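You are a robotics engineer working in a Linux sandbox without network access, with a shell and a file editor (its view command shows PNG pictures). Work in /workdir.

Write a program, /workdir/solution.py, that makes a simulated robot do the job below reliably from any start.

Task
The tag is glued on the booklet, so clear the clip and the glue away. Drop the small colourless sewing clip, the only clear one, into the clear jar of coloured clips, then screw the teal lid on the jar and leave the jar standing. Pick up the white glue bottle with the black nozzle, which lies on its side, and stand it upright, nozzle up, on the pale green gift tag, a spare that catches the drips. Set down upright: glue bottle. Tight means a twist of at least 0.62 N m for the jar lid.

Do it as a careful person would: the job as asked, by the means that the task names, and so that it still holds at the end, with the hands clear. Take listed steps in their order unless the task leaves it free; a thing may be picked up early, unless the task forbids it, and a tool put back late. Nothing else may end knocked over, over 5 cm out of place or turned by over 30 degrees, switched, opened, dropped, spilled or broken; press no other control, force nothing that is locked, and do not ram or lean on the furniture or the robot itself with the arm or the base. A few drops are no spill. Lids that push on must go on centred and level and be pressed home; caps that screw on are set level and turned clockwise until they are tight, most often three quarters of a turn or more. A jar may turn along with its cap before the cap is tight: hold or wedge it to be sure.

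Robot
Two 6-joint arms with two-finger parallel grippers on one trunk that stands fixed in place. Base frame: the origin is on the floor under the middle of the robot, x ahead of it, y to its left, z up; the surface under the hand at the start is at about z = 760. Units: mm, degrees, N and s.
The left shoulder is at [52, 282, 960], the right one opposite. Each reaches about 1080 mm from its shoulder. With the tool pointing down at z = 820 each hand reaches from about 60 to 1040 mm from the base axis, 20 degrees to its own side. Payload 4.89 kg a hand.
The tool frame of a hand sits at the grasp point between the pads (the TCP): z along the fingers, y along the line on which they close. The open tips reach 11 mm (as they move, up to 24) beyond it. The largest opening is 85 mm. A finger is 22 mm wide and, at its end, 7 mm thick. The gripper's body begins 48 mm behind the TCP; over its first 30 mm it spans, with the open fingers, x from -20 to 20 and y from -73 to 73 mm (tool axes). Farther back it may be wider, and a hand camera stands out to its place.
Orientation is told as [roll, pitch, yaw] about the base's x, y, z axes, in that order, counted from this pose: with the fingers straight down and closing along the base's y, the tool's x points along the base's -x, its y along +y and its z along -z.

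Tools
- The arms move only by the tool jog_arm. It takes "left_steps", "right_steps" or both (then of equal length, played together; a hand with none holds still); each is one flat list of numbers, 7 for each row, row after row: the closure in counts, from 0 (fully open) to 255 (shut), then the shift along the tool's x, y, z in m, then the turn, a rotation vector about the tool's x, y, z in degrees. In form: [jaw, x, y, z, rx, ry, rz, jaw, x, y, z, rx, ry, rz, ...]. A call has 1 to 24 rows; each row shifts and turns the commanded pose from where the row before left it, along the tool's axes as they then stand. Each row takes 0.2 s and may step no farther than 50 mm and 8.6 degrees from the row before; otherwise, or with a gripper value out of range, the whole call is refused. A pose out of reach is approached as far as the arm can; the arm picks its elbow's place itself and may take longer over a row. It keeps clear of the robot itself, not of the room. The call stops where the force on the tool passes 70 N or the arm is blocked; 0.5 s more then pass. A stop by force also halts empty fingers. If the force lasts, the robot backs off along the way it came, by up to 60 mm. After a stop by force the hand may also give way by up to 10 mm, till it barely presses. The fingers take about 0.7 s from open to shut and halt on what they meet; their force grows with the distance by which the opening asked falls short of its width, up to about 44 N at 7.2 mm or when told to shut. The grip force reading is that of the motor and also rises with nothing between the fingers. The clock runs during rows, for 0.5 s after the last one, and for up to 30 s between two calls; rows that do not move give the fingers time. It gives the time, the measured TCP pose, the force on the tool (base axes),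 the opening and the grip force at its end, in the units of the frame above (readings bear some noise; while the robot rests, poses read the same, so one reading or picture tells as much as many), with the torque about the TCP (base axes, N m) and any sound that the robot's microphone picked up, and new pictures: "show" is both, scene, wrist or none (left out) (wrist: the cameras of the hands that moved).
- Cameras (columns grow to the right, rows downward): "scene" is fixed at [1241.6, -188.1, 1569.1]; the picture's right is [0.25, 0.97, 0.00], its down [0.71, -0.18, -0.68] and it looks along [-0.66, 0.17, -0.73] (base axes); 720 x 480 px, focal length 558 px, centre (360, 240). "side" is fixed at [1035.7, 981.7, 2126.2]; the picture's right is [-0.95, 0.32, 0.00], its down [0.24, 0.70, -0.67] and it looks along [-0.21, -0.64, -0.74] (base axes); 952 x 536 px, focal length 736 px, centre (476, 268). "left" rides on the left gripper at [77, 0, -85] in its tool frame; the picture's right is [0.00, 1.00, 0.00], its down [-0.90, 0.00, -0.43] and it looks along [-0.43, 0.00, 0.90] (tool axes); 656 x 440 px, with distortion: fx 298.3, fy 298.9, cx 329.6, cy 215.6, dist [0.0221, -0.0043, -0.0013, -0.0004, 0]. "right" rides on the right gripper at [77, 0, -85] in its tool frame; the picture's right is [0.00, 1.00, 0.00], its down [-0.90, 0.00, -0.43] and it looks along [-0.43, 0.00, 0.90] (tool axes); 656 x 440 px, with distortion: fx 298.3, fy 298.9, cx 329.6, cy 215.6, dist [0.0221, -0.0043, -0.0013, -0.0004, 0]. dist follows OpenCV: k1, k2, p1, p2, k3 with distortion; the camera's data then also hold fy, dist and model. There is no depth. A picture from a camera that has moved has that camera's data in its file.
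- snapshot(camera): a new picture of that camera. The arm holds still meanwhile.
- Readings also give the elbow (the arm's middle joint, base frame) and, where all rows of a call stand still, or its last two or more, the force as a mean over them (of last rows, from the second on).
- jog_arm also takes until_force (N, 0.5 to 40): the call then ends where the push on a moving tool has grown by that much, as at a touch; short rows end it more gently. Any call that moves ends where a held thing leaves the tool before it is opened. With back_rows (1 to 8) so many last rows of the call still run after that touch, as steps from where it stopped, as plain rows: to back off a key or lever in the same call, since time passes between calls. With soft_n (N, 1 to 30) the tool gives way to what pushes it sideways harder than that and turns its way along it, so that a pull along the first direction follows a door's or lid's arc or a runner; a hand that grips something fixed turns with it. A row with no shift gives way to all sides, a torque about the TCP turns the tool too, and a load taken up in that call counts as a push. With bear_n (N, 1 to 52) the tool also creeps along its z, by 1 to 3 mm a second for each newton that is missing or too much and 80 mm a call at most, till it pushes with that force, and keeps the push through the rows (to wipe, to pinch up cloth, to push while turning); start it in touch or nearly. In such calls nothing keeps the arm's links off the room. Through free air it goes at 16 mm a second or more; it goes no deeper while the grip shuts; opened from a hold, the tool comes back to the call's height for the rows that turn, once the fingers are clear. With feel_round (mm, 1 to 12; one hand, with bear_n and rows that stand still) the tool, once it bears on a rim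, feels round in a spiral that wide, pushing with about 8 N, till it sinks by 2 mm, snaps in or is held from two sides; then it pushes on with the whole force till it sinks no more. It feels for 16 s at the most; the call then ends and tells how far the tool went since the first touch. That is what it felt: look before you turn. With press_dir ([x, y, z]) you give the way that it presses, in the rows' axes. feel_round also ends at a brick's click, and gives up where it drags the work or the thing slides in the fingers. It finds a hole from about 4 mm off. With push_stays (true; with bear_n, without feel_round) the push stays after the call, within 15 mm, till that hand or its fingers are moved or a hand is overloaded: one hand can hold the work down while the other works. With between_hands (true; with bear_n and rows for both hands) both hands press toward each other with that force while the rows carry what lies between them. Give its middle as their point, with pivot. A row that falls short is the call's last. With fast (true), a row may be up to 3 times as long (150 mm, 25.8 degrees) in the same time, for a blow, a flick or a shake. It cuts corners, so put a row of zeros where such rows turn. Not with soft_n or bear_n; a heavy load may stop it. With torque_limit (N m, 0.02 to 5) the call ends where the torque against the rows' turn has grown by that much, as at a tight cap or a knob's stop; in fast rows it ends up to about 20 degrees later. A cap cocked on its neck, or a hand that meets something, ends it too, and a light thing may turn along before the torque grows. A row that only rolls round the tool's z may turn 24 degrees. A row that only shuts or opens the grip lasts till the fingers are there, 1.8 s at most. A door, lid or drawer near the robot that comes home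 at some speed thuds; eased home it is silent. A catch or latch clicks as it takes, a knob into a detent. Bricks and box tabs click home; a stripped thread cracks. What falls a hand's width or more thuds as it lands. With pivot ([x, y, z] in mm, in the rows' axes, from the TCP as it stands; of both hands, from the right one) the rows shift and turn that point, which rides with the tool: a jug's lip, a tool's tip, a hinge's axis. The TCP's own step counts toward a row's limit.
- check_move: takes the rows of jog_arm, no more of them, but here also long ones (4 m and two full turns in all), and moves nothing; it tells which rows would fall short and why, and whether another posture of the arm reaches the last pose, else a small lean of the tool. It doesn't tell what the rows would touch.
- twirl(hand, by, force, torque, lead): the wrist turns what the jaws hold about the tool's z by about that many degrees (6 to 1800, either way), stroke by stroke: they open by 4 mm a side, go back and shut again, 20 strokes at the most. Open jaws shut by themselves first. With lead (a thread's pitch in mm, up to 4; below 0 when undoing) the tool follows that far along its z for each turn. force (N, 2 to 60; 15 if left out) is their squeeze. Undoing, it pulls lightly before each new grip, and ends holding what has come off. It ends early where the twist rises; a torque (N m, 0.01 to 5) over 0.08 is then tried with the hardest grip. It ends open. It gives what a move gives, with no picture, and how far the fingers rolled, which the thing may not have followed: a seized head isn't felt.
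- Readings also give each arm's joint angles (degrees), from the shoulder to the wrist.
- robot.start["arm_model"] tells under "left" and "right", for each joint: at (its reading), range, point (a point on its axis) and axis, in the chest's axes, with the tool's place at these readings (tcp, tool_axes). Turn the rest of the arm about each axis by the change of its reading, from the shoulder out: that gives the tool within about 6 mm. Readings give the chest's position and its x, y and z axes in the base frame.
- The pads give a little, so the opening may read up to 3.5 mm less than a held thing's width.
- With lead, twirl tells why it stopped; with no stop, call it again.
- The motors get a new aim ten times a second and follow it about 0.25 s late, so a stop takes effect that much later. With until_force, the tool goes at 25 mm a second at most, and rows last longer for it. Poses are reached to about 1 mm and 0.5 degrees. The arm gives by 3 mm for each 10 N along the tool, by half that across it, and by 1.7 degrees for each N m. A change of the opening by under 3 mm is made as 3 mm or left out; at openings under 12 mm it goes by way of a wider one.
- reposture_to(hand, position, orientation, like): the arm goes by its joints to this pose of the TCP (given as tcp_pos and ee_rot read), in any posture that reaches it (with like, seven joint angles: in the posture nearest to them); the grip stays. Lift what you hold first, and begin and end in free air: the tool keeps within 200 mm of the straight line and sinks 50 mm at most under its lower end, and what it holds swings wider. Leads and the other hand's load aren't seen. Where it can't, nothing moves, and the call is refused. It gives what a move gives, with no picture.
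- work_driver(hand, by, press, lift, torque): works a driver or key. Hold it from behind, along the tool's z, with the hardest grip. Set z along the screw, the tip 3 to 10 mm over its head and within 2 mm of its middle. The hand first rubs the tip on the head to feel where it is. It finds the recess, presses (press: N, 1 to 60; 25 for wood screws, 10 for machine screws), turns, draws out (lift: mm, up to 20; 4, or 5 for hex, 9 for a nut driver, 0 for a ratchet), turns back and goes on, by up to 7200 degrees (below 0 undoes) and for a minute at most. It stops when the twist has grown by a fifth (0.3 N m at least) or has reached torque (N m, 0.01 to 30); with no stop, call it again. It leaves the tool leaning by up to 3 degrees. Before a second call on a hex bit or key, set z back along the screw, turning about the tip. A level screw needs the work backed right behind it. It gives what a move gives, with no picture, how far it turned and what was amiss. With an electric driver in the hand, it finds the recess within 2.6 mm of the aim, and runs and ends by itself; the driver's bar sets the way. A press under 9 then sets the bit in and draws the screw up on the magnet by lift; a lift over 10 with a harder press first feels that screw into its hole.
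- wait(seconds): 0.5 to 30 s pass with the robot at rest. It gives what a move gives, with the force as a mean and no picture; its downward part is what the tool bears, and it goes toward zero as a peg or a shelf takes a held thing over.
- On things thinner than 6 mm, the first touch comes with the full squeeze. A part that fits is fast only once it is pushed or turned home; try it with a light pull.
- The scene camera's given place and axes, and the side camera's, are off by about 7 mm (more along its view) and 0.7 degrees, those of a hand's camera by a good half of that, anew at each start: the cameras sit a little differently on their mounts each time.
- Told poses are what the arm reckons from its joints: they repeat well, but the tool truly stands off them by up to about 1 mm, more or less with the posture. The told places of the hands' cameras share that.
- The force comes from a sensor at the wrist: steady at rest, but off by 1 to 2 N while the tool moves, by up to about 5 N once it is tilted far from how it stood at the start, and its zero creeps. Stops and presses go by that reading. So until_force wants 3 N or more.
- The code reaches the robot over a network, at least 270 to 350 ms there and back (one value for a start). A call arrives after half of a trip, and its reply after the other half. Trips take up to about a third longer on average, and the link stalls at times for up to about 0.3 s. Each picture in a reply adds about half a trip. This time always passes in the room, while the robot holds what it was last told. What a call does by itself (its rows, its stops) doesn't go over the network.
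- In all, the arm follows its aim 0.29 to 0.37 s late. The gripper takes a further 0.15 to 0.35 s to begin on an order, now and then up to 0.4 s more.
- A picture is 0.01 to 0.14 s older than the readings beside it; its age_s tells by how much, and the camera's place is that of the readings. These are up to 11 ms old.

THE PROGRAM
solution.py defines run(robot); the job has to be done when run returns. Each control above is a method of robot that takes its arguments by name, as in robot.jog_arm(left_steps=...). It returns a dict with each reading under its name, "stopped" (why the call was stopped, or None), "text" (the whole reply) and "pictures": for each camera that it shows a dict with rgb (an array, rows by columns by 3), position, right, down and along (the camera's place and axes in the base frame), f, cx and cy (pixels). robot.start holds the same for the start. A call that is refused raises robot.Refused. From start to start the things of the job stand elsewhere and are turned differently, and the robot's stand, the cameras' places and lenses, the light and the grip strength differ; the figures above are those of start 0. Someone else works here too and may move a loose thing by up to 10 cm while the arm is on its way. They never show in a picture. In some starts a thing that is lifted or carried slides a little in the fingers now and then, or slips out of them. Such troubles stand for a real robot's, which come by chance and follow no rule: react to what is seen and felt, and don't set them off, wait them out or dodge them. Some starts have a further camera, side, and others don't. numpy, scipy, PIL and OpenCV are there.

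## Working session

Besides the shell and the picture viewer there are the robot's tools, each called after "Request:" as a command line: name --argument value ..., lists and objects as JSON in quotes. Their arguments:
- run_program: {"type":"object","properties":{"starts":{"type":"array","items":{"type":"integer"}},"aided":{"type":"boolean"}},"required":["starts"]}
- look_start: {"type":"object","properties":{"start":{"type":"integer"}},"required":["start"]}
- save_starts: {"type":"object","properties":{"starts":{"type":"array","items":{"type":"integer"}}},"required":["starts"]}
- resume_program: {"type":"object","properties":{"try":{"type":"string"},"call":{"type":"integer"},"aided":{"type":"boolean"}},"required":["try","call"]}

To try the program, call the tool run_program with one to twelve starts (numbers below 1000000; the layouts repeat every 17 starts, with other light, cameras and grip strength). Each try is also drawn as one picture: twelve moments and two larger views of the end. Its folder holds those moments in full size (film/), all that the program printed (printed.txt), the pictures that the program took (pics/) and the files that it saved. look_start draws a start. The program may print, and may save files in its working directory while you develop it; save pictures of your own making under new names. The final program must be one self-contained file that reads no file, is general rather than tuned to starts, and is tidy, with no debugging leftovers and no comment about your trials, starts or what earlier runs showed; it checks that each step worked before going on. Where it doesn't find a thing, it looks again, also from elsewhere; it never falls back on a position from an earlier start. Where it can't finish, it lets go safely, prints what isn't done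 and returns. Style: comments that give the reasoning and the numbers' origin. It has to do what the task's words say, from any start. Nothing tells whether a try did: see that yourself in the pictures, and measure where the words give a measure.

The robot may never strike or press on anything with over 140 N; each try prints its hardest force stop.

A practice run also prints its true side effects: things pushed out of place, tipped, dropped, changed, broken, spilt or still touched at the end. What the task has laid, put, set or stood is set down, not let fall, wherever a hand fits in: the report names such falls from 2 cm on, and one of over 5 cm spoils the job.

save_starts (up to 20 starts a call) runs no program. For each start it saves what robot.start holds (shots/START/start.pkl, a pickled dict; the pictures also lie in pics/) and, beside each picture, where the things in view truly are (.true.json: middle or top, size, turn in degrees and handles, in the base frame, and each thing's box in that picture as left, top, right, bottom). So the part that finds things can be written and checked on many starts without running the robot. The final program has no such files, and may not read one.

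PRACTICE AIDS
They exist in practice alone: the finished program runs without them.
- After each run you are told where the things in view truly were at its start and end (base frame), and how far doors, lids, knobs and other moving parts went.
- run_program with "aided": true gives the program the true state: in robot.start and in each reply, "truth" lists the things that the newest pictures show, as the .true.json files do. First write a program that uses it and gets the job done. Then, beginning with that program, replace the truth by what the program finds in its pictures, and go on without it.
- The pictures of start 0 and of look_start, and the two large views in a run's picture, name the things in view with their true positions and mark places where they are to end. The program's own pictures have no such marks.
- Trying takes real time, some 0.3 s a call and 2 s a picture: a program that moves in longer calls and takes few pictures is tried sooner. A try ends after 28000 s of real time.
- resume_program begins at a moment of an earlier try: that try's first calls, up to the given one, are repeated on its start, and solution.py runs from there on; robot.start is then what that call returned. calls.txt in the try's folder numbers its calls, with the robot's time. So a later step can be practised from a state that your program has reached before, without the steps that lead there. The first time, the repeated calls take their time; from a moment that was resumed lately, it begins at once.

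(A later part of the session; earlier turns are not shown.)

```bash
cd /workdir && cat dev/p1_base.py dev/p2_arm.py
```

```text
import contextlib
import itertools

import cv2
import numpy as np
from scipy import ndimage
from scipy.optimize import least_squares, minimize
from scipy.spatial.transform import Rotation

# Lengths are in mm, angles in degrees, forces in N, twists in N m; places are in the base frame.
DESK = 760.0                    # the desk top, as the task gives it
MAT = DESK + 2.0                # the cutting mat is 2 mm thick
UP = np.array([0.0, 0.0, 1.0])


class Trouble(Exception):
    """A step did not work; the message says what was seen or felt."""


def unit(v):
    return np.asarray(v, float) / np.linalg.norm(v)


def heading(degrees):
    """The level direction at this angle from the base's x."""
    return np.array([np.cos(np.radians(degrees)), np.sin(np.radians(degrees)), 0.0])


def azimuth(v):
    return float(np.degrees(np.arctan2(v[1], v[0])))


def at(place, z):
    """The point at height z over a place."""
    return np.array([place[0], place[1], z], float)


def apart(a, b):
    """Distance of two places as seen from above."""
    return float(np.hypot(a[0] - b[0], a[1] - b[1]))


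def upright(axis):
    return axis[2] > 0.7


def turn(axis, degrees):
    return cv2.Rodrigues(np.radians(degrees) * np.asarray(axis, float))[0]


def tool_axes(z, x):
    """Tool orientation with the fingers along z and the camera on the side of x."""
    z = unit(z)
    x = unit(x - z * np.dot(x, z))
    return np.column_stack([x, np.cross(z, x), z])


def pointing_down(yaw=0.0):
    return tool_axes(-UP, -heading(yaw))


def rotation_between(a, b):
    """Rotation vector in degrees, in the axes of a, that turns a into b."""
    return np.degrees(Rotation.from_matrix(a.T @ b).as_rotvec())


# ---------------------------------------------------------------------------------------------
# The arms

# The fingers swing on links, so the tips reach farther past the TCP as they close. Measured by
# touching the desk: closure in counts, the opening it gives, and the tips' reach.
CLOSURES = [255, 230, 200, 150, 100, 50, 0]
OPENINGS = [0.0, 8.7, 18.3, 35.1, 52.5, 68.4, 85.2]
TIP_REACH = [24.1, 24.6, 24.5, 23.3, 20.7, 17.0, 11.0]
WIDE_OPEN = OPENINGS[-1]
ROW_SHIFT, ROW_TURN, ROWS_PER_CALL = 45.0, 8.0, 24      # just within what jog_arm allows


def tip_reach(opening):
    return float(np.interp(opening, OPENINGS, TIP_REACH))


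class Arm:
    """One arm: its readings, its kinematic model and its moves."""

    def __init__(self, robot, readings, side):
        self.robot, self.readings, self.side = robot, readings, side
        self.outward = 1.0 if side == "left" else -1.0
        self.closure = 0
        model = robot.start["arm_model"][side]
        chest_axes = np.array(robot.start["chest axes"], float).T
        chest = np.array(robot.start["chest position"], float)
        self.used = [i for i, axis in enumerate(model["axis"]) if np.linalg.norm(axis) > 0.5]
        self.home = np.array(model["at"], float)[self.used]
        self.limits = np.array(model["range"], float)[self.used]
        self.points = np.array(model["point"], float)[self.used] @ chest_axes.T + chest
        self.axes = [unit(chest_axes @ model["axis"][i]) for i in self.used]
        self.home_pos = chest_axes @ model["tcp"] + chest
        self.home_rot = Rotation.from_matrix(chest_axes @ np.array(model["tool_axes"]).T).as_matrix()

    def read(self, name):
        return np.array(self.readings[f"{self.side}_{name}"], float)

    @property
    def pos(self):
        return self.read("tcp_pos")

    @property
    def rot(self):
        return Rotation.from_euler("xyz", self.read("ee_rot"), degrees=True).as_matrix() @ pointing_down()

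    @property
    def joints(self):
        return self.read("joint angles")[self.used]

    @property
    def opening(self):
        return float(self.read("opening"))

    def forward(self, joints):
        """Tool position and orientation, and each joint's point and axis, at these angles."""
        rot, shift, points, axes = np.eye(3), np.zeros(3), [], []
        for point, axis, angle in zip(self.points, self.axes, joints - self.home):
            points.append(rot @ point + shift)
            axes.append(rot @ axis)
            step = turn(axis, angle)
            shift = shift + rot @ (point - step @ point)
            rot = rot @ step
        return rot @ self.home_pos + shift, rot @ self.home_rot, np.array(points), np.array(axes)

    def solve(self, pos, rot, seed=None):
        """Joint angles for a pose in the posture of the start, or None where it is out of easy reach.

        With a seed the hand's roll is followed on from there; without, it may go either way round.
        """
        joints = np.array(self.home if seed is None else seed, float)
        if seed is None:
            joints[5] += rotation_between(self.home_rot, tool_axes(-UP, rot[:, 0] - rot[:, 2] * rot[2, 0]))[2] \
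                * np.sign(self.axes[5] @ self.home_rot[:, 2])
        for _ in range(40):
            p, r, points, axes = self.forward(joints)
            error = np.r_[pos - p, 300 * Rotation.from_matrix(rot @ r.T).as_rotvec()]    # 300 mm a radian
            if np.linalg.norm(error) < 0.2:
                break
            jacobian = np.vstack([np.cross(axes, p - points).T, 300 * axes.T])
            step = np.linalg.solve(jacobian.T @ jacobian + 25 * np.eye(6), jacobian.T @ error)
            joints += np.degrees(step) * min(1.0, 0.3 / np.abs(step).max())
            joints[:5] = np.clip(joints[:5], self.limits[:5, 0], self.limits[:5, 1])
        else:
            return None
        if seed is None:
            joints[5] = (joints[5] + 180) % 360 - 180
        # Stay off the stops, the stretched elbow and the straight wrist, where small moves swing the arm.
        within = np.all(joints > self.limits[:, 0] + 4) and np.all(joints < self.limits[:, 1] - 4)
        easy = joints[2] > 16 and 14 < joints[4] < 166
        # The wrist's housings are 60 mm in radius and must pass over things 30 mm high.
        return joints if within and easy and points[3:5, 2].min() > DESK + 100 else None

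    def reaches(self, *poses):
        """Joint angles at the first pose if the arm can go on from it through the others, else None."""
        first = joints = self.solve(*poses[0])
        for pose in poses[1:]:
            if joints is None:
                break
            joints = self.solve(*pose, seed=joints)
        return None if joints is None else first

    def jog(self, rows, **options):
        """Plays rows of [shift in mm, turn in degrees]; returns why it stopped early, or None."""
        for i in range(0, len(rows), ROWS_PER_CALL):
            flat = []
            for row in rows[i:i + ROWS_PER_CALL]:
                flat += [self.closure, *(float(v) / 1000 for v in row[:3]), *(float(v) for v in row[3:])]
            self.readings.update(self.robot.jog_arm(**{f"{self.side}_steps": flat}, **options))
            if self.readings["stopped"]:
                return self.readings["stopped"]
        return None

    def rows_through(self, poses, step):
        """Rows from the present pose through these poses, straight from each to the next."""
        rows, pos, rot = [], self.pos, self.rot
        for next_pos, next_rot in poses:
            shift, spin = next_pos - pos, rotation_between(rot, next_rot)
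            count = int(max(1, np.ceil(np.linalg.norm(shift) / step), np.ceil(np.linalg.norm(spin) / ROW_TURN)))
            for _ in range(count):
                rows.append([*(rot.T @ shift / count), *(spin / count)])
                rot = rot @ turn(spin / count, 1.0)
            pos = next_pos
        return rows

    def follow(self, poses, step):
        # Rows count from the commanded pose, which may be a degree off the measured one; after a long way
        # that leaves some mm, which a second call makes up.
        for allowed in (4.0, 6.0):
            stopped = self.jog(self.rows_through(poses, step))
            if stopped:
                raise Trouble(f"the {self.side} arm was {stopped}")
            dbg("miss", self.pos - poses[-1][0], rotation_between(self.rot, poses[-1][1])) if np.linalg.norm(self.pos - poses[-1][0]) > 3 else 0
            if np.linalg.norm(self.pos - poses[-1][0]) < allowed:
                return
            poses = poses[-1:]
        raise Trouble(f"the {self.side} arm fell short of {np.round(poses[-1][0])}")

    def move(self, pos, rot=None, step=25.0):
        """A straight move; step is its speed in mm a row."""
        self.follow([(np.asarray(pos, float), self.rot if rot is None else rot)], step)

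    def feel(self, pos, rot=None, force=4.0, step=3.0):
        """A slow straight move that ends at a touch; tells whether it touched."""
        pose = (np.asarray(pos, float), self.rot if rot is None else rot)
        return self.jog(self.rows_through([pose], step), until_force=force) is not None

    def swing(self, pos, rot, step=ROW_SHIFT):
        """A move through free air. The TCP goes straight; the tool turns as it would with the joints
        moving evenly, which takes it round the way that the joints' ranges allow."""
        goal = self.solve(pos, rot)
        if goal is None:
            raise Trouble(f"the {self.side} arm cannot reach {np.round(pos)}")
        start, start_pos = self.joints, self.pos
        count = int(max(1, np.ceil(np.abs(goal - start).max() / 7), np.ceil(np.linalg.norm(pos - start_pos) / step)))
        poses = []
        for part in np.arange(1, count) / count:
            joints = start + (goal - start) * part
            turned = self.forward(joints)[1]
            poses.append((self.drawn_in(start_pos + (pos - start_pos) * part, turned, joints), turned))
        self.follow(poses + [(np.asarray(pos, float), rot)], ROW_SHIFT)

    def drawn_in(self, pos, rot, seed=None):
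        """The position itself, or one a little nearer the shoulder where the arm is too short for it."""
        inwards = heading(azimuth(self.points[0] - pos))
        points = (pos + by * inwards for by in range(0, 160, 10))
        return next((point for point in points if self.solve(point, rot, seed) is not None), pos)

    def rise(self, over, step=25.0):
        if self.pos[2] < over - 3:
            self.move(self.drawn_in(at(self.pos, over), self.rot, self.joints), step=step)

    def travel(self, pos, rot, over, step=ROW_SHIFT):
        """Up to the height `over`, across, and down to the pose."""
        self.rise(over, step)
        if pos[2] < over:
            self.swing(self.drawn_in(at(pos, over), rot), rot, step)
            self.move(pos, rot, step=min(step, 25.0))
        else:
            self.swing(pos, rot, step)

    def set_opening(self, opening):
        self.closure = int(round(np.interp(opening, OPENINGS, CLOSURES)))
        self.jog([[0] * 6])

    def park(self, over):
        """To the arm's own side, and so high that the other arm can reach across underneath."""
        self.travel(np.array([440.0, 480.0 * self.outward, DESK + 400]), pointing_down(), over)
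```

```bash
cd /workdir && cat dev/p3_view.py dev/p5_hand.py
```

```text
# ---------------------------------------------------------------------------------------------
# Pictures

class View:
    """A hand camera's picture and the pose that it was taken from."""

    def __init__(self, picture, hand_pos, hand_rot, opening, mount):
        # Ratios of the colours don't change with the exposure, which swings widely from view to view.
        logs = np.log(cv2.GaussianBlur(np.asarray(picture["rgb"], np.float32), (0, 0), 0.7) + 4)
        self.red, self.blue = logs[..., 0] - logs[..., 1], logs[..., 2] - logs[..., 1]
        self.light = np.ascontiguousarray(logs[..., 1])
        self.lens = np.array([[picture["f"], 0, picture["cx"]],
                              [0, picture.get("fy", picture["f"]), picture["cy"]], [0, 0, 1]], float)
        self.distortion = np.array(picture.get("dist", [0] * 5), float)
        self.hand_pos, self.hand_rot = hand_pos, hand_rot
        self.mount_at(mount)
        self.clear = np.ones(self.light.shape, np.uint8)
        self.hide_hand(opening)

    def mount_at(self, mount):
        """The mount is the camera's place and its rotation vector, both in the tool frame."""
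        self.pos = self.hand_pos + self.hand_rot @ mount[:3]
        self.rot = self.hand_rot @ turn(mount[3:], 1.0)

    def balance(self, desk_tint):
        """Counts colours from the desk's, which takes out the cast of the light and the camera."""
        self.red -= desk_tint[0]
        self.blue -= desk_tint[1]

    def pixels(self, points):
        """Column and row of each point; far outside the picture for points that the lens doesn't take in."""
        local = (np.asarray(points, float) - self.pos) @ self.rot
        depth = np.maximum(local[..., 2], 1.0)
        x, y = np.clip(local[..., 0] / depth, -1.8, 1.8), np.clip(local[..., 1] / depth, -1.8, 1.8)
        k1, k2, p1, p2, k3 = self.distortion
        r2 = x * x + y * y
        radial = 1 + r2 * (k1 + r2 * (k2 + r2 * k3))
        x, y = (x * radial + 2 * p1 * x * y + p2 * (r2 + 2 * x * x),
                y * radial + p1 * (r2 + 2 * y * y) + 2 * p2 * x * y)
        return np.stack([x, y], -1) * self.lens.diagonal()[:2] + self.lens[:2, 2]

    def on_level(self, pixels, z):
        """Where the rays through these pixels meet the level z."""
        flat = cv2.undistortPoints(np.asarray(pixels, float).reshape(-1, 1, 2), self.lens, self.distortion)[:, 0]
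        rays = np.column_stack([flat, np.ones(len(flat))]) @ self.rot.T
        return self.pos + rays * ((z - self.pos[2]) / rays[:, 2:])

    def hide(self, points):
        """Takes what a convex body hides off the mask of clear pixels."""
        cv2.fillConvexPoly(self.clear, cv2.convexHull(self.pixels(points).astype(np.int32)), 0)

    def hide_hand(self, opening):
        """Masks the palm and each finger, from tip to knuckle."""
        inner, tip = opening / 2 - 3, tip_reach(opening) + 3
        parts = [[(x, y, -48) for x in (-24, 24) for y in (-75, 75)]]
        for side in (-1, 1):
            parts.append([(x, side * y, z) for x in (-14, 14) for y in (inner, inner + 14) for z in (tip, tip - 45)])
            parts.append([(x, side * y, z) for x in (-22, 22)
                          for y, z in ((inner - 4, tip - 40), (inner + 28, tip - 40), (80, -30), (80, -60), (5, -60))])
        for part in parts:
            self.hide(self.hand_pos + np.array(part) @ self.hand_rot.T)

    def sample(self, points):
        """Red, blue and light at a two-dimensional array of points, and which of them are in sight."""
        where = self.pixels(points).astype(np.float32)
        red, blue, light, clear = (cv2.remap(image, where, None, cv2.INTER_LINEAR)
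                                   for image in (self.red, self.blue, self.light, self.clear * 255))
        return red, blue, light, clear == 255


class Plan:
    """A square of a level as a view shows it, redrawn from straight above with `cell` mm to the pixel.

    Rows run along the base's x and columns along its y. What lies in that level has its true size.
    """

    def __init__(self, view, middle, half, z, cell=1.0):
        self.view, self.z, self.cell = view, z, cell
        self.corner = np.asarray(middle[:2], float) - half
        rows, columns = np.mgrid[:int(2 * half / cell) + 1, :int(2 * half / cell) + 1]
        self.points = self.place(np.stack([columns, rows], -1))
        self.red, self.blue, self.light, self.seen = view.sample(self.points)

    def place(self, pixels):
        flat = self.corner + self.cell * np.asarray(pixels, float)[..., ::-1]
        return np.concatenate([flat, np.full(flat.shape[:-1] + (1,), self.z)], -1)


def find_mount(views, told):
    """A camera's true mount, from views of the mat with the hand turned different ways.

    The told mount is off by some 4 mm, too much for a clip 10 mm wide or a lid with under 1 mm of play.
    With the true one all views put each mark of the mat's print in the same place.
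    """
    mount = told
    for search in (26, 5):      # mm: first twice the worst error, then only what is left of it
        for view in views:
            view.mount_at(mount)
        plans = [Plan(view, (880.0, 0.0), 260, MAT) for view in views]
        pairs = [(a.view, b.view, *common_marks(a, b, search)) for a, b in itertools.combinations(plans, 2)]
        pairs = [pair for pair in pairs if len(pair[2])]
        if len(pairs) < 2:
            raise Trouble("the views have too little in common to check the camera's mount")

        def misses(trial):
            for view in views:
                view.mount_at(trial)
            apart_by = [(a.on_level(in_a, MAT) - b.on_level(in_b, MAT))[:, :2].ravel() for a, b, in_a, in_b in pairs]
            return np.r_[np.concatenate(apart_by), (trial - told) / [8, 8, 8, 0.8, 0.8, 0.8]]

        for tolerance in (4.0, 1.0, 0.3):       # marks on things that stand above the mat drop out
            mount = least_squares(misses, mount, loss="cauchy", f_scale=tolerance).x
    if np.sum(np.abs(misses(mount)) < 0.6) < 60:
        raise Trouble("the views do not agree on the camera's mount")
    return mount


def common_marks(a, b, search):
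    """Pixels, in the views of the two plans, of patches that both show; a patch counts only if it is unlike
    its surroundings, which rules out the bare grid."""
    half = 16
    grey_a, grey_b = (cv2.GaussianBlur(plan.light - 4.5, (0, 0), 0.8) for plan in (a, b))
    both = ndimage.minimum_filter(a.seen & b.seen, 2 * half + 9, mode="constant")
    edge = half + search
    both[:edge], both[-edge:], both[:, :edge], both[:, -edge:] = False, False, False, False
    corners = cv2.goodFeaturesToTrack(grey_a, 150, 0.01, 12, mask=both.astype(np.uint8), blockSize=11)
    in_a, in_b = [], []
    for x, y in [] if corners is None else corners[:, 0].astype(int):
        likeness = cv2.matchTemplate(grey_b[y - edge:y + edge + 1, x - edge:x + edge + 1],
                                     grey_a[y - half:y + half + 1, x - half:x + half + 1], cv2.TM_CCOEFF_NORMED)
        _, best, _, (i, j) = cv2.minMaxLoc(likeness)
        if best < 0.8 or not (0 < i < 2 * search and 0 < j < 2 * search):
            continue
        shift = [i - search + vertex(likeness[j, i - 1:i + 2]), j - search + vertex(likeness[j - 1:j + 2, i])]
        likeness[max(j - 4, 0):j + 5, max(i - 4, 0):i + 5] = 0
        if likeness.max() < best - 0.05:
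            in_a.append(a.view.pixels(a.place((x, y))))
            in_b.append(b.view.pixels(b.place(np.add((x, y), shift))))
    return in_a, in_b


def vertex(three):
    """Offset from the middle one of three values to the top of the parabola through them."""
    return float(0.5 * (three[0] - three[2]) / min(three[0] - 2 * three[1] + three[2], -1e-9))


# ---------------------------------------------------------------------------------------------
# The hands

SAFE = DESK + 135           # TCP height at which the fingertips, and a lid in them, clear the jar by 40 mm


class Hand(Arm):
    """An arm with its camera, and what its fingers hold."""

    def __init__(self, robot, readings, side):
        super().__init__(robot, readings, side)
        told = robot.start["pictures"][side]
        axes = np.column_stack([told["right"], told["down"], told["along"]])
        self.mount = np.r_[self.rot.T @ (told["position"] - self.pos), rotation_between(self.rot, axes)]
        self.desk_tint = None
        self.taken_at = None        # the pose in which the held thing last rested on something

    def look(self):
        self.readings.update(self.robot.wait(seconds=0.5))      # the arm settles, so the pose fits the picture
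        picture = self.robot.snapshot(camera=self.side)["pictures"][self.side]
        view = View(picture, self.pos, self.rot, self.opening, self.mount)
        if self.desk_tint is not None:
            view.balance(self.desk_tint)
        dbg_view(self, picture)
        return view

    def survey(self, over):
        """Four views of the arm's half of the desk. The first survey also calibrates the camera.

        The first view takes in the desk's near strip; the others show the mat with the hand turned three ways.
        """
        self.set_opening(WIDE_OPEN)
        views = []
        for x, y, height, yaw in ((620, 200, 260, 0), (830, 160, 190, 0), (840, 150, 200, -90), (780, 60, 200, 90)):
            self.travel(np.array([x, y * self.outward, DESK + height]), pointing_down(yaw * self.outward), over)
            views.append(self.look())
        if self.desk_tint is None:
            self.mount = find_mount(views, self.mount)
            strip = Plan(views[0], (680.0, 200.0 * self.outward), 100, DESK, 2.0)       # mostly bare desk
            self.desk_tint = np.median(strip.red[strip.seen]), np.median(strip.blue[strip.seen])
            dbg_mount(self)
            for view in views:
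                view.balance(self.desk_tint)
        return views

    def viewpoint(self, point, distance, yaws):
        """A pose within reach from which the camera has the point well above the fingers in its picture."""
        sight = unit([-0.21, 0.0, 1.0])         # 12 degrees off the fingers' direction: about row 145 of 440
        outwards = heading(azimuth(point - self.points[0]))
        for lean, yaw in itertools.product((0, 15, 30, 45), yaws):
            rot = turn(np.cross(outwards, UP), lean) @ pointing_down(yaw)
            pos = point - rot @ (self.mount[:3] + distance * sight)
            if self.solve(pos, rot) is not None:
                return pos, rot
        return None

    def look_at(self, point, distance, over, yaws=(0, -45, 45, -90, 90)):
        pose = self.viewpoint(point, distance, yaws)
        if pose is None:
            raise Trouble(f"the {self.side} camera cannot get a view of {np.round(point)}")
        self.travel(*pose, over)
        return self.look()

    def grasp(self, what, least, most):
        """Shuts the fingers; the opening tells whether the thing is between them."""
        self.set_opening(0)
        self.taken_at = self.pos, self.rot
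        dbg("grasp", what, self.opening, self.pos)
        if not least <= self.opening <= most:
            raise Trouble(f"the fingers shut to {self.opening:.0f} mm, which is not the {what}")

    def holds(self):
        return self.taken_at is not None and self.opening > 3

    def release(self, opening):
        self.set_opening(opening)
        self.taken_at = None

    def back_off(self, distance):
        self.move(self.pos - distance * self.rot[:, 2], step=15.0)

    def set_down(self, pos, rot, play):
        """Lowers what is held till it rests; it should do so within `play` of this pose."""
        self.move(pos + (play + 2) * UP, rot, step=12.0)
        touched = self.feel(pos - play * UP, rot)
        dbg("set_down", touched, self.pos - pos, self.read("wrist_force"), self.read("wrist_torque"))
        if not touched or not self.holds():
            raise Trouble("nothing was felt to take the weight")
        self.taken_at = self.pos, self.rot

    def put_back(self):
        """Sets what is held down where it last rested or, if the way there is barred, straight below."""
        pos, rot = self.taken_at
        with contextlib.suppress(Trouble):
            self.travel(pos + 25 * UP, rot, max(self.pos[2], SAFE - 20), step=20.0)
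        if self.holds():
            self.feel(at(self.pos, pos[2] - 20))


def hand_points(opening):
    """Points on the hand in the tool frame: the fingertips, and all the rest.

    The fingers and the palm are as the task gives them; the camera's housing, the box opposite it and the
    wrist were measured in the scene camera's pictures.
    """
    half, tip = opening / 2, tip_reach(opening)
    tips = [(x, side * y, z) for side in (-1, 1) for x in (-11, 0, 11)
            for y, z in ((half, tip), (half + 7, tip), (half + 11, tip - 20))]
    rest = [(x, side * y, z) for side in (-1, 1) for x in (-20, 20)
            for y, z in ((half + 24, tip - 42), (58 + half / 3, -48), (73, -75), (30, -48), (0, -48))]
    rest += itertools.product((63, 83, 103), (-20, 0, 20), (-118, -98, -78))
    rest += [(x, y, z) for x, z in ((-44, -72), (-51, -112)) for y in (-16, 16)]
    rest += [(*(40 * heading(angle))[:2], z) for angle in range(0, 360, 45) for z in (-100, -140, -190, -240)]
    return np.array(tips, float), np.array(rest, float)


def in_the_open(place):
    """Whether a hand can come down here. Racks stand along the desk's far side, and a lamp over its far corner."""
    return place[0] < 830 or (place[0] < 1020 and abs(place[1]) < 300)


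def gap_to(points, foot, axis, length, radius):
    """The least distance from the points to a cylinder."""
    along = (points - foot) @ axis
    beside = np.linalg.norm(points - foot - along[:, None] * axis, axis=1) - radius
    beyond = np.maximum(along - length, -along)
    return float(np.hypot(np.maximum(beside, 0), np.maximum(beyond, 0)).min())


def between(start, end, count):
    """Evenly spaced poses that lead from one pose to another."""
    spin = rotation_between(start[1], end[1])
    return [(start[0] + (end[0] - start[0]) * k / count, start[1] @ turn(spin, k / count)) for k in range(1, count + 1)]


def raised(pose, by):
    return pose[0] + by * UP, pose[1]


def drawn_back(pose, by):
    return pose[0] - by * pose[1][:, 2], pose[1]
```

```bash
cd /workdir && cat dev/p4_find.py
```

```text
# ---------------------------------------------------------------------------------------------
# The things
#
# Sizes and colours were measured in the hand cameras' pictures. `red` and `blue` are the logs of
# R/G and B/G, less the desk's: white is (-0.18, 0), the pale green tag (-0.24, -0.09), the teal lid
# (-0.9, 0.1), the clear clip (-0.11, 0), pink paper (0.09, 0.04), the yellow tag (-0.07, -0.29).
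# `light` is the log of G; against the desk the mat is -0.5, the clip 0.5 and white 1.0.

WORK_MIDDLE, WORK_HALF = (800.0, 0.0), 480.0        # the part of the desk that the hands can reach
CLIP_LENGTH, CLIP_WIDTH = 27.0, 10.0
CLIP_FLAT = CLIP_WIDTH, 0.88                        # its width from above, and the share of that box that it fills
CLIP_ON_SIDE = 12.0, 0.6                            # a wedge
WORST_MISFIT = 3.5                                  # in units of each measure's usual scatter
JAR_RADIUS, JAR_HEIGHT = 29.0, 66.0
JAR_GLINTS = [(46.5, 28.5, 90), (54.2, 21.8, 180)]  # height, radius, and arc either side of the camera
LID_RADIUS, LID_HEIGHT = 26.0, 12.0
LID_PROFILE = [(0.0, 24.8), (10.3, 25.4), (12.7, 24.2)]      # height and radius, fitted to its silhouettes
BOTTLE_RADIUS, BOTTLE_LENGTH = 19.5, 150.0
BODY_PROFILE = [(0.0, 17.0), (2.5, BOTTLE_RADIUS), (101.0, BOTTLE_RADIUS), (106.0, 17.5), (109.5, 13.0)]
CAP_PROFILE = [(110.0, 14.0), (125.0, 14.0)]
LYING_LEVEL = 781.0                                 # of the bottle's axis: 1 mm more on the mat, 1 mm less off it


def disc(diameter):
    return cv2.getStructuringElement(cv2.MORPH_ELLIPSE, (int(diameter) | 1,) * 2)


def opened(image, diameter):
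    """The image without its bright features narrower than the diameter."""
    return cv2.morphologyEx(image.astype(np.uint8 if image.dtype == bool else np.float32), cv2.MORPH_OPEN, disc(diameter))


def blobs(mask, least, most=np.inf):
    """The connected parts of a mask with an area within these bounds, holes filled."""
    outlines, _ = cv2.findContours(mask.astype(np.uint8), cv2.RETR_EXTERNAL, cv2.CHAIN_APPROX_NONE)
    for outline in outlines:
        if least <= cv2.contourArea(outline) <= most:
            yield cv2.drawContours(np.zeros(mask.shape, np.uint8), [outline], -1, 1, -1), outline[:, 0]


def box_of(plan, outline):
    """Middle, length, width and azimuth of the smallest rectangle round an outline in a plan."""
    corners = plan.place(cv2.boxPoints(cv2.minAreaRect(outline)))
    short, long = sorted((corners[1] - corners[0], corners[2] - corners[1]), key=np.linalg.norm)
    return corners.mean(0), np.linalg.norm(long) + plan.cell, np.linalg.norm(short) + plan.cell, azimuth(long)


def lathed(profile, foot, axis):
    """Points on a round body, given as (height, radius) pairs."""
    across = unit(np.cross(axis, [0.3, 0.5, 0.8] if abs(axis[2]) < 0.4 else [1.0, 0.0, 0.0]))
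    angles = np.radians(np.arange(0, 360, 10))[:, None]
    ring = np.cos(angles) * across + np.sin(angles) * np.cross(axis, across)
    return np.vstack([foot + height * axis + radius * ring for height, radius in profile])


def silhouette(view, points):
    """The corners of a convex body's outline in the picture."""
    pixels = view.pixels(points)
    return pixels[cv2.convexHull(pixels.astype(np.float32), returnPoints=False)[:, 0]]


def outside(corners, pixels):
    """How far each pixel lies outside a silhouette; below zero within it."""
    sides = np.roll(corners, -1, 0) - corners
    normals = sides[:, ::-1] * (1, -1) / np.maximum(np.linalg.norm(sides, axis=1), 1e-9)[:, None]
    return (pixels @ normals.T - np.sum(corners * normals, 1)).max(1)


def fit_outline(view, outline, profile, pose, guess, leeway, cover=None):
    """Places a round convex body so that its silhouette runs along an outline in the picture.

    pose(values) gives its foot and axis; leeway is how far each value is expected to lie from the guess; cover is
    the profile of a part in front. Returns the pose and the share of its visible edge that the outline bears out.
    """
    free = cv2.erode(view.clear, disc(7), borderValue=0)
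    edge = outline[free[outline[:, 1], outline[:, 0]] > 0].astype(float)
    values = guess = np.asarray(guess, float)
    if len(edge) < 30:
        return pose(guess), 0.0

    def corners(part, trial):
        return silhouette(view, lathed(part, *pose(trial)))

    def misses(trial):
        off = outside(corners(profile, trial), edge)
        if cover:
            off = np.maximum(off, -outside(corners(cover, trial), edge))
        return np.r_[off + 1.0, (trial - guess) / leeway]       # an outline's pixels lie just inside

    for tolerance in (8.0, 1.5):
        values = least_squares(misses, values, loss="cauchy", f_scale=tolerance, max_nfev=40).x
    drawn = cv2.polylines(np.zeros_like(free), [np.round(corners(profile, values)).astype(np.int32)], True, 1) & free
    if cover:
        cv2.fillConvexPoly(drawn, np.round(corners(cover, values)).astype(np.int32), 0)
    far_from_edge = np.ones_like(free)
    far_from_edge[outline[:, 1], outline[:, 0]] = 0
    distances = cv2.distanceTransform(far_from_edge, cv2.DIST_L2, 3)[drawn > 0]
    allowed = max(2.0, 1.5 * view.lens[0, 0] / np.linalg.norm(pose(values)[0] - view.pos))      # 1.5 mm
    return pose(values), float(np.mean(distances <= allowed)) if len(distances) >= 30 else 0.0


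def in_sight(view, points):
    """The share of these points that the view shows."""
    return float(view.sample(points[None])[3].mean())


def teal_outlines(view):
    """Outlines of the teal things, less the notches where a lamp's reflection dulls the colour."""
    teal = (view.red < -0.3) & (view.blue > -0.05 + np.minimum(view.red + 0.3, 0)) & (view.blue < 0.25) & (view.clear > 0)
    outlines = [outline for _, outline in blobs(opened(teal, 3), 250)]
    return [outline[outside(cv2.convexHull(outline)[:, 0], outline) > -1.5] for outline in outlines]


def find_lid(view, foot=DESK):
    """The middle of the lid's lower edge, if it lies level at that height, or None."""
    found = []
    for outline in teal_outlines(view):
        guess = view.on_level(outline, foot + LID_HEIGHT / 2)
        if not 40 < np.ptp(guess[:, :2], axis=0).max() < 85:
            continue
        pose, share = fit_outline(view, outline, LID_PROFILE, lambda v: (at(v, foot), UP), guess.mean(0)[:2], 20.0)
        if share > 0.6 and in_sight(view, lathed(LID_PROFILE, *pose)) > 0.7:
            found.append((share, pose[0]))
    return max(found, key=lambda item: item[0])[1] if found else None


def find_lid_near(view, foot, axis):
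    """Foot and axis of the lid at the fingers, or None. It is expected in about the given pose, but may have
    slid along the pads or tipped between them."""
    expected = silhouette(view, lathed(LID_PROFILE, foot, axis))
    outlines = [outline for outline in teal_outlines(view) if outside(expected, outline.mean(0)[None]) < 0]
    if not outlines:
        return None

    def pose(values):
        return foot + values[:3], turn(view.hand_rot[:, 1], values[3]) @ axis

    found, share = fit_outline(view, np.vstack(outlines), LID_PROFILE, pose, np.zeros(4), 5.0)
    dbg("near", found[0] - foot, share)
    return found if share > 0.6 else None


def glint_strength(view, middles):
    """For each trial place of the jar, how well the two thin bright rings show that its glass makes where
    it bends: round the shoulder, on the camera's side only, and round the foot of the neck."""
    total, count = 0.0, 0
    facing = azimuth(view.pos - middles.mean(0))
    for height, radius, arc in JAR_GLINTS:
        ring = np.array([heading(facing + angle) for angle in range(-arc, arc, 5)])
        samples = [view.sample(middles[:, None] + height * UP + r * ring) for r in (radius - 2, radius, radius + 2)]
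        inside, on, outside = (sample[2] for sample in samples)
        seen = samples[0][3] & samples[2][3]
        total = total + np.sum(np.clip(on - np.maximum(inside, outside), -0.05, 0.15) * seen, 1)
        count += len(ring)
    return total / count


def jar_near(view, place, reach):
    """The best place for the jar within reach of a place, and how strongly its rings show there."""
    for half, step in ((reach, 1.0), (1.0, 0.2)):
        steps = np.arange(-half, half + step / 2, step)
        middles = place + np.array([(x, y, 0.0) for x in steps for y in steps])
        strengths = glint_strength(view, middles)
        place = middles[np.argmax(strengths)]
    return place, float(strengths.max())


def find_jar(view, last=None):
    """The middle of the open jar's foot, or None: the rings round a small patch of strong reds. Glare can wash
    the reds out, so the place where it was last seen is tried too."""
    plan = Plan(view, WORK_MIDDLE, WORK_HALF, DESK + 14, 2.0)
    reds = cv2.morphologyEx(((plan.red > 0.3) & plan.seen).astype(np.uint8), cv2.MORPH_CLOSE, disc(7))
    guesses = [box_of(plan, outline)[0] for _, outline in blobs(reds, 25, 500)] + ([] if last is None else [last])
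    found = [jar_near(view, at(guess, DESK), 16) for guess in guesses]
    place, strength = max(found, key=lambda item: item[1], default=(None, 0.0))
    return place if strength > 0.03 else None


def light_spots(plan):
    """How much lighter than all round them things of the clip's width are. Thinner things, like the mat's lines and
    figures, are taken out first."""
    solid = opened(plan.light, 5 / plan.cell)
    return solid - opened(solid, 21 / plan.cell)


def is_new(place, earlier_views):
    """Whether most of these views had no light spot within 10 mm of a place."""
    plans = [Plan(view, place, 35, MAT + 4) for view in earlier_views]
    spots = [light_spots(plan)[25:46, 25:46].max() for plan in plans if plan.seen[20:51, 20:51].all()]
    return not spots or np.median(spots) < 0.3


def find_clips(view, middle, half, shape):
    """What might be the clear clip, the likeliest first, as (misfit, place, azimuth of its length).

    It shows as a solid colourless bar, lighter than all round it.
    """
    plan = Plan(view, middle, half, MAT + 4, 1.0 if half > 150 else 0.5)
    lighter = light_spots(plan)
    found = []
    for level in (0.15, 0.3, 0.5, 0.7):         # from a clip on the desk to one on the black mat
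        for blob, outline in blobs((lighter > level) & plan.seen, 130 / plan.cell ** 2, 600 / plan.cell ** 2):
            place, length, width, direction = box_of(plan, outline)
            inside = blob > 0
            around = (cv2.dilate(blob, disc(10 / plan.cell)) > 0) & (cv2.dilate(blob, disc(4 / plan.cell)) == 0)
            red, blue = plan.red[inside], plan.blue[inside]
            colourless = np.mean((np.abs(red + 0.11) < 0.09) & (np.abs(blue) < 0.08))
            contrast = np.median(plan.light[inside]) - plan.light[around]
            if colourless < 0.8 or not plan.seen[around].all() or np.mean(contrast > 0.15) < 0.6:
                continue
            # The jaw stands up to 12 mm high, so the clip looks longer or wider when seen at a slant.
            slant = (place - view.pos)[:2] / (view.pos[2] - MAT)
            extra_length, extra_width = (7 * abs(slant @ heading(direction + a)[:2]) for a in (0, 90))
            fill = inside.sum() * plan.cell ** 2 / (length * width)
            misfit = np.linalg.norm([(length - CLIP_LENGTH - extra_length) / (3 + extra_length / 2),
                                     (width - shape[0] - extra_width) / (2 + extra_width / 2),
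                                     (fill - shape[1]) / 0.1, (np.median(red) + 0.11) / 0.04, np.median(blue) / 0.05])
            if misfit < WORST_MISFIT:
                found.append((float(misfit), place, direction))
    return distinct(found)


def distinct(clips, doubt=lambda clip: clip[0]):
    """The least doubtful of each group of clips that are in the same place, in that order."""
    clips = sorted(clips, key=doubt)
    return [clip for i, clip in enumerate(clips) if all(apart(clip[1], other[1]) > 12 for other in clips[:i])]


def likeliest_clips(sightings):
    """The few places where most views agree on a clip; a chance likeness seldom holds from another side."""
    def doubt(clip):
        return sum(other[0] - WORST_MISFIT for other in sightings if apart(other[1], clip[1]) < 8) + clip[0]

    return distinct(sightings, doubt)[:4]


def tag_green(red, blue, light):
    """Where these colours are the tag's. Overexposed, it comes out white."""
    return (red < -0.14) & (blue > -0.22) & (blue < np.where(light > np.log(250), 0.05, -0.035))


def find_tag(view):
    """The middle of the pale green tag, 63 by 55 mm, or None; of several, the greenest."""
    plan = Plan(view, WORK_MIDDLE, WORK_HALF, DESK, 1.5)
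    green = opened(tag_green(plan.red, plan.blue, plan.light) & plan.seen, 3)
    found = []
    for blob, outline in blobs(green, 2300 / plan.cell ** 2, 4000 / plan.cell ** 2):
        place, length, width, _ = box_of(plan, outline)
        if abs(length - 64) < 6 and abs(width - 56) < 6:
            found.append((-np.median(plan.blue[blob > 0]), place))
    return max(found, key=lambda item: item[0])[1] if found else None


def on_tag(view, base):
    """Whether the bottle standing here is on the middle of the tag: green shows round its foot, but no farther
    out than the tag's corners would reach."""
    hide_bottle(view, base, UP)
    red, blue, light, seen = view.sample(np.array([lathed([(0.0, radius)], base, UP) for radius in (25.0, 46.0)]))
    near, far = np.sum(tag_green(red, blue, light) & seen, 1) / np.maximum(seen.sum(1), 8)
    dbg("on tag", seen.sum(1), near, far)
    return near > 0.7 and far < 0.15


def white_outlines(view):
    """Outlines of the large white things. The label's letters may notch them, which the fit bears."""
    # The bottle's flanks take on the colours of the room; the green tag lacks both red and blue.
    white = (view.red < -0.08) & (view.red > -0.4) & (view.blue > -0.12) & (view.blue < 0.12) & (view.clear > 0)
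    white &= (view.red > -0.17) | (view.blue > -0.06) | (view.light > np.log(250))
    if white.sum() < 500:
        return []
    white &= view.light > np.percentile(view.light[white], 95) - 0.7
    white = cv2.morphologyEx(white.astype(np.uint8), cv2.MORPH_CLOSE, disc(3))
    return [outline for _, outline in blobs(opened(white, 7), 700)]


def cap_darkness(view, base, axis):
    """How much darker than the body the picture is where the cap of a bottle in this pose would be."""
    across = unit(np.cross(view.pos - base, axis))
    facing = np.cross(axis, across)
    cap, body = (view.sample(np.array([[base + along * axis + 10 * facing + aside * across for aside in (-7, 0, 7)]
                                       for along in heights]))
                 for heights in ((114, 117, 120), range(10, 101, 10)))
    if not cap[3].all() or body[3].mean() < 0.6:
        return 0.0
    return float(np.percentile(body[2][body[3]], 70) - np.percentile(cap[2], 30))       # both have glints and print


def find_bottle(view):
    """The middle of the bottle's base and the direction of its nozzle, lying or standing, or None."""
    def lying(values):
        return at(values, LYING_LEVEL) - 55 * heading(values[2]), heading(values[2])

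    def standing(values):
        return at(values, DESK), UP

    found = []
    for outline in white_outlines(view):
        flat = view.on_level(outline, LYING_LEVEL)[:, :2]
        length = np.linalg.svd(flat - flat.mean(0), full_matrices=False)[2][0]
        trials = [(standing, view.on_level(outline, DESK + 65)[:, :2].mean(0), CAP_PROFILE)]
        if 85 < np.ptp(flat @ length) < 190:
            trials += [(lying, [*(flat.min(0) + flat.max(0)) / 2, azimuth(way * length)], None) for way in (1, -1)]
        for attitude, guess, cover in trials:
            pose, share = fit_outline(view, outline, BODY_PROFILE, attitude, guess, 20.0, cover)
            darkness = cap_darkness(view, *pose)
            dbg("   bottle?", pose, share, darkness)
            if share > 0.6 and darkness > 1.0 and in_sight(view, lathed(BODY_PROFILE[:1], *pose)) > 0.7:
                found.append((share + darkness / 2, pose))
    return max(found, key=lambda item: item[0])[1] if found else None


def hide_bottle(view, base, axis):
    """Masks the bottle with 2 mm to spare; it mirrors the tag's green."""
    view.hide(lathed([(-1.0, BOTTLE_RADIUS + 2), (CAP_PROFILE[-1][0], BOTTLE_RADIUS + 2)], base, axis))


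def lies_at(view, base, axis):
    """Whether the bottle lies within 7 mm of this pose just below the hand. That is judged by the end of its white
    body that is on the camera's side, since the hand shades the rest."""
    end, outwards = (106.0, axis) if axis @ view.hand_rot[:, 0] > 0 else (1.5, -axis)
    crest = np.array([base + end * axis + BOTTLE_RADIUS * turn(axis, angle) @ UP for angle in (-15, 0, 15)])
    red, _, light, _ = view.sample(np.array([crest - 7 * outwards, crest + 7 * outwards]))
    dbg("lies at", red[0], light[0] - light[1] + 2 * np.abs(red[0] - red[1]))
    return np.all(red[0] < -0.05) and np.all(light[0] - light[1] + 2 * np.abs(red[0] - red[1]) > 0.35)


def find_upright_bottle(view, base, axis):
    """Base and axis of an upright bottle close in front of the hand, or None.

    It is in the hand's shadow there and no lighter than the desk, so its two straight sides are sought as edges.
    How far apart they show tells how near it is at each height, and so how it leans.
    """
    across = view.hand_rot[:, 1]
    ahead = np.cross(axis, across)
    heights = np.arange(6.0, 96.0, 2.0)
    best = np.zeros(3)
    for spans, steps in (((4, 12, 14), (0.5, 1.0, 1.0)), ((0.5, 1, 1), (0.25, 0.25, 0.25))):
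        trials = best + np.array(list(itertools.product(*(np.arange(-a, a + b / 2, b) for a, b in zip(spans, steps)))))
        aside, nearer, lean = trials.T[..., None, None]
        middles = base + heights[:, None] * axis + aside * across + (nearer + np.radians(lean) * (heights[:, None] - 40)) * ahead
        sight = middles - view.pos
        sight -= (sight @ axis)[..., None] * axis
        distance = np.linalg.norm(sight, axis=-1, keepdims=True)
        to_side = np.cross(axis, sight) / np.sqrt(distance ** 2 - BOTTLE_RADIUS ** 2)
        strengths = []
        for side in (-1, 1):
            inner, outer = (view.sample(middles + side * (BOTTLE_RADIUS + by) * to_side) for by in (-0.7, 0.7))
            step = np.abs(inner[2] - outer[2]) + 2 * np.abs(inner[0] - outer[0])
            seen = outer[3] & outer[3][len(trials) // 2]
            strengths.append(np.sum(np.sqrt(step) * seen, 1) / np.maximum(seen.sum(1), 12))
        best = trials[np.argmax(strengths[0] + strengths[1])]
    dbg("upright", best, strengths[0].max(), strengths[1].max())
    if min(strengths[0].max(), strengths[1].max()) < 0.35:
        return None
    aside, nearer, lean = best
    return base + aside * across + (nearer - 40 * np.radians(lean)) * ahead, unit(axis + np.radians(lean) * ahead)


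def bare_desk(view):
    """A function that gives, for points, the distance to the nearest spot that isn't seen to be bare desk."""
    plan = Plan(view, WORK_MIDDLE, WORK_HALF, DESK, 4.0)
    red, blue, light = (cv2.medianBlur(image, 3) for image in (plan.red, plan.blue, plan.light))
    bare = (np.abs(red) < 0.08) & (np.abs(blue) < 0.1) & plan.seen
    if bare.any():
        bare &= np.abs(light - np.median(light[bare])) < 0.35
    room = ndimage.distance_transform_edt(np.pad(bare, 1))[1:-1, 1:-1] * plan.cell
    return lambda points: ndimage.map_coordinates(room, ((points[:, :2] - plan.corner) / plan.cell).T, order=1)
```

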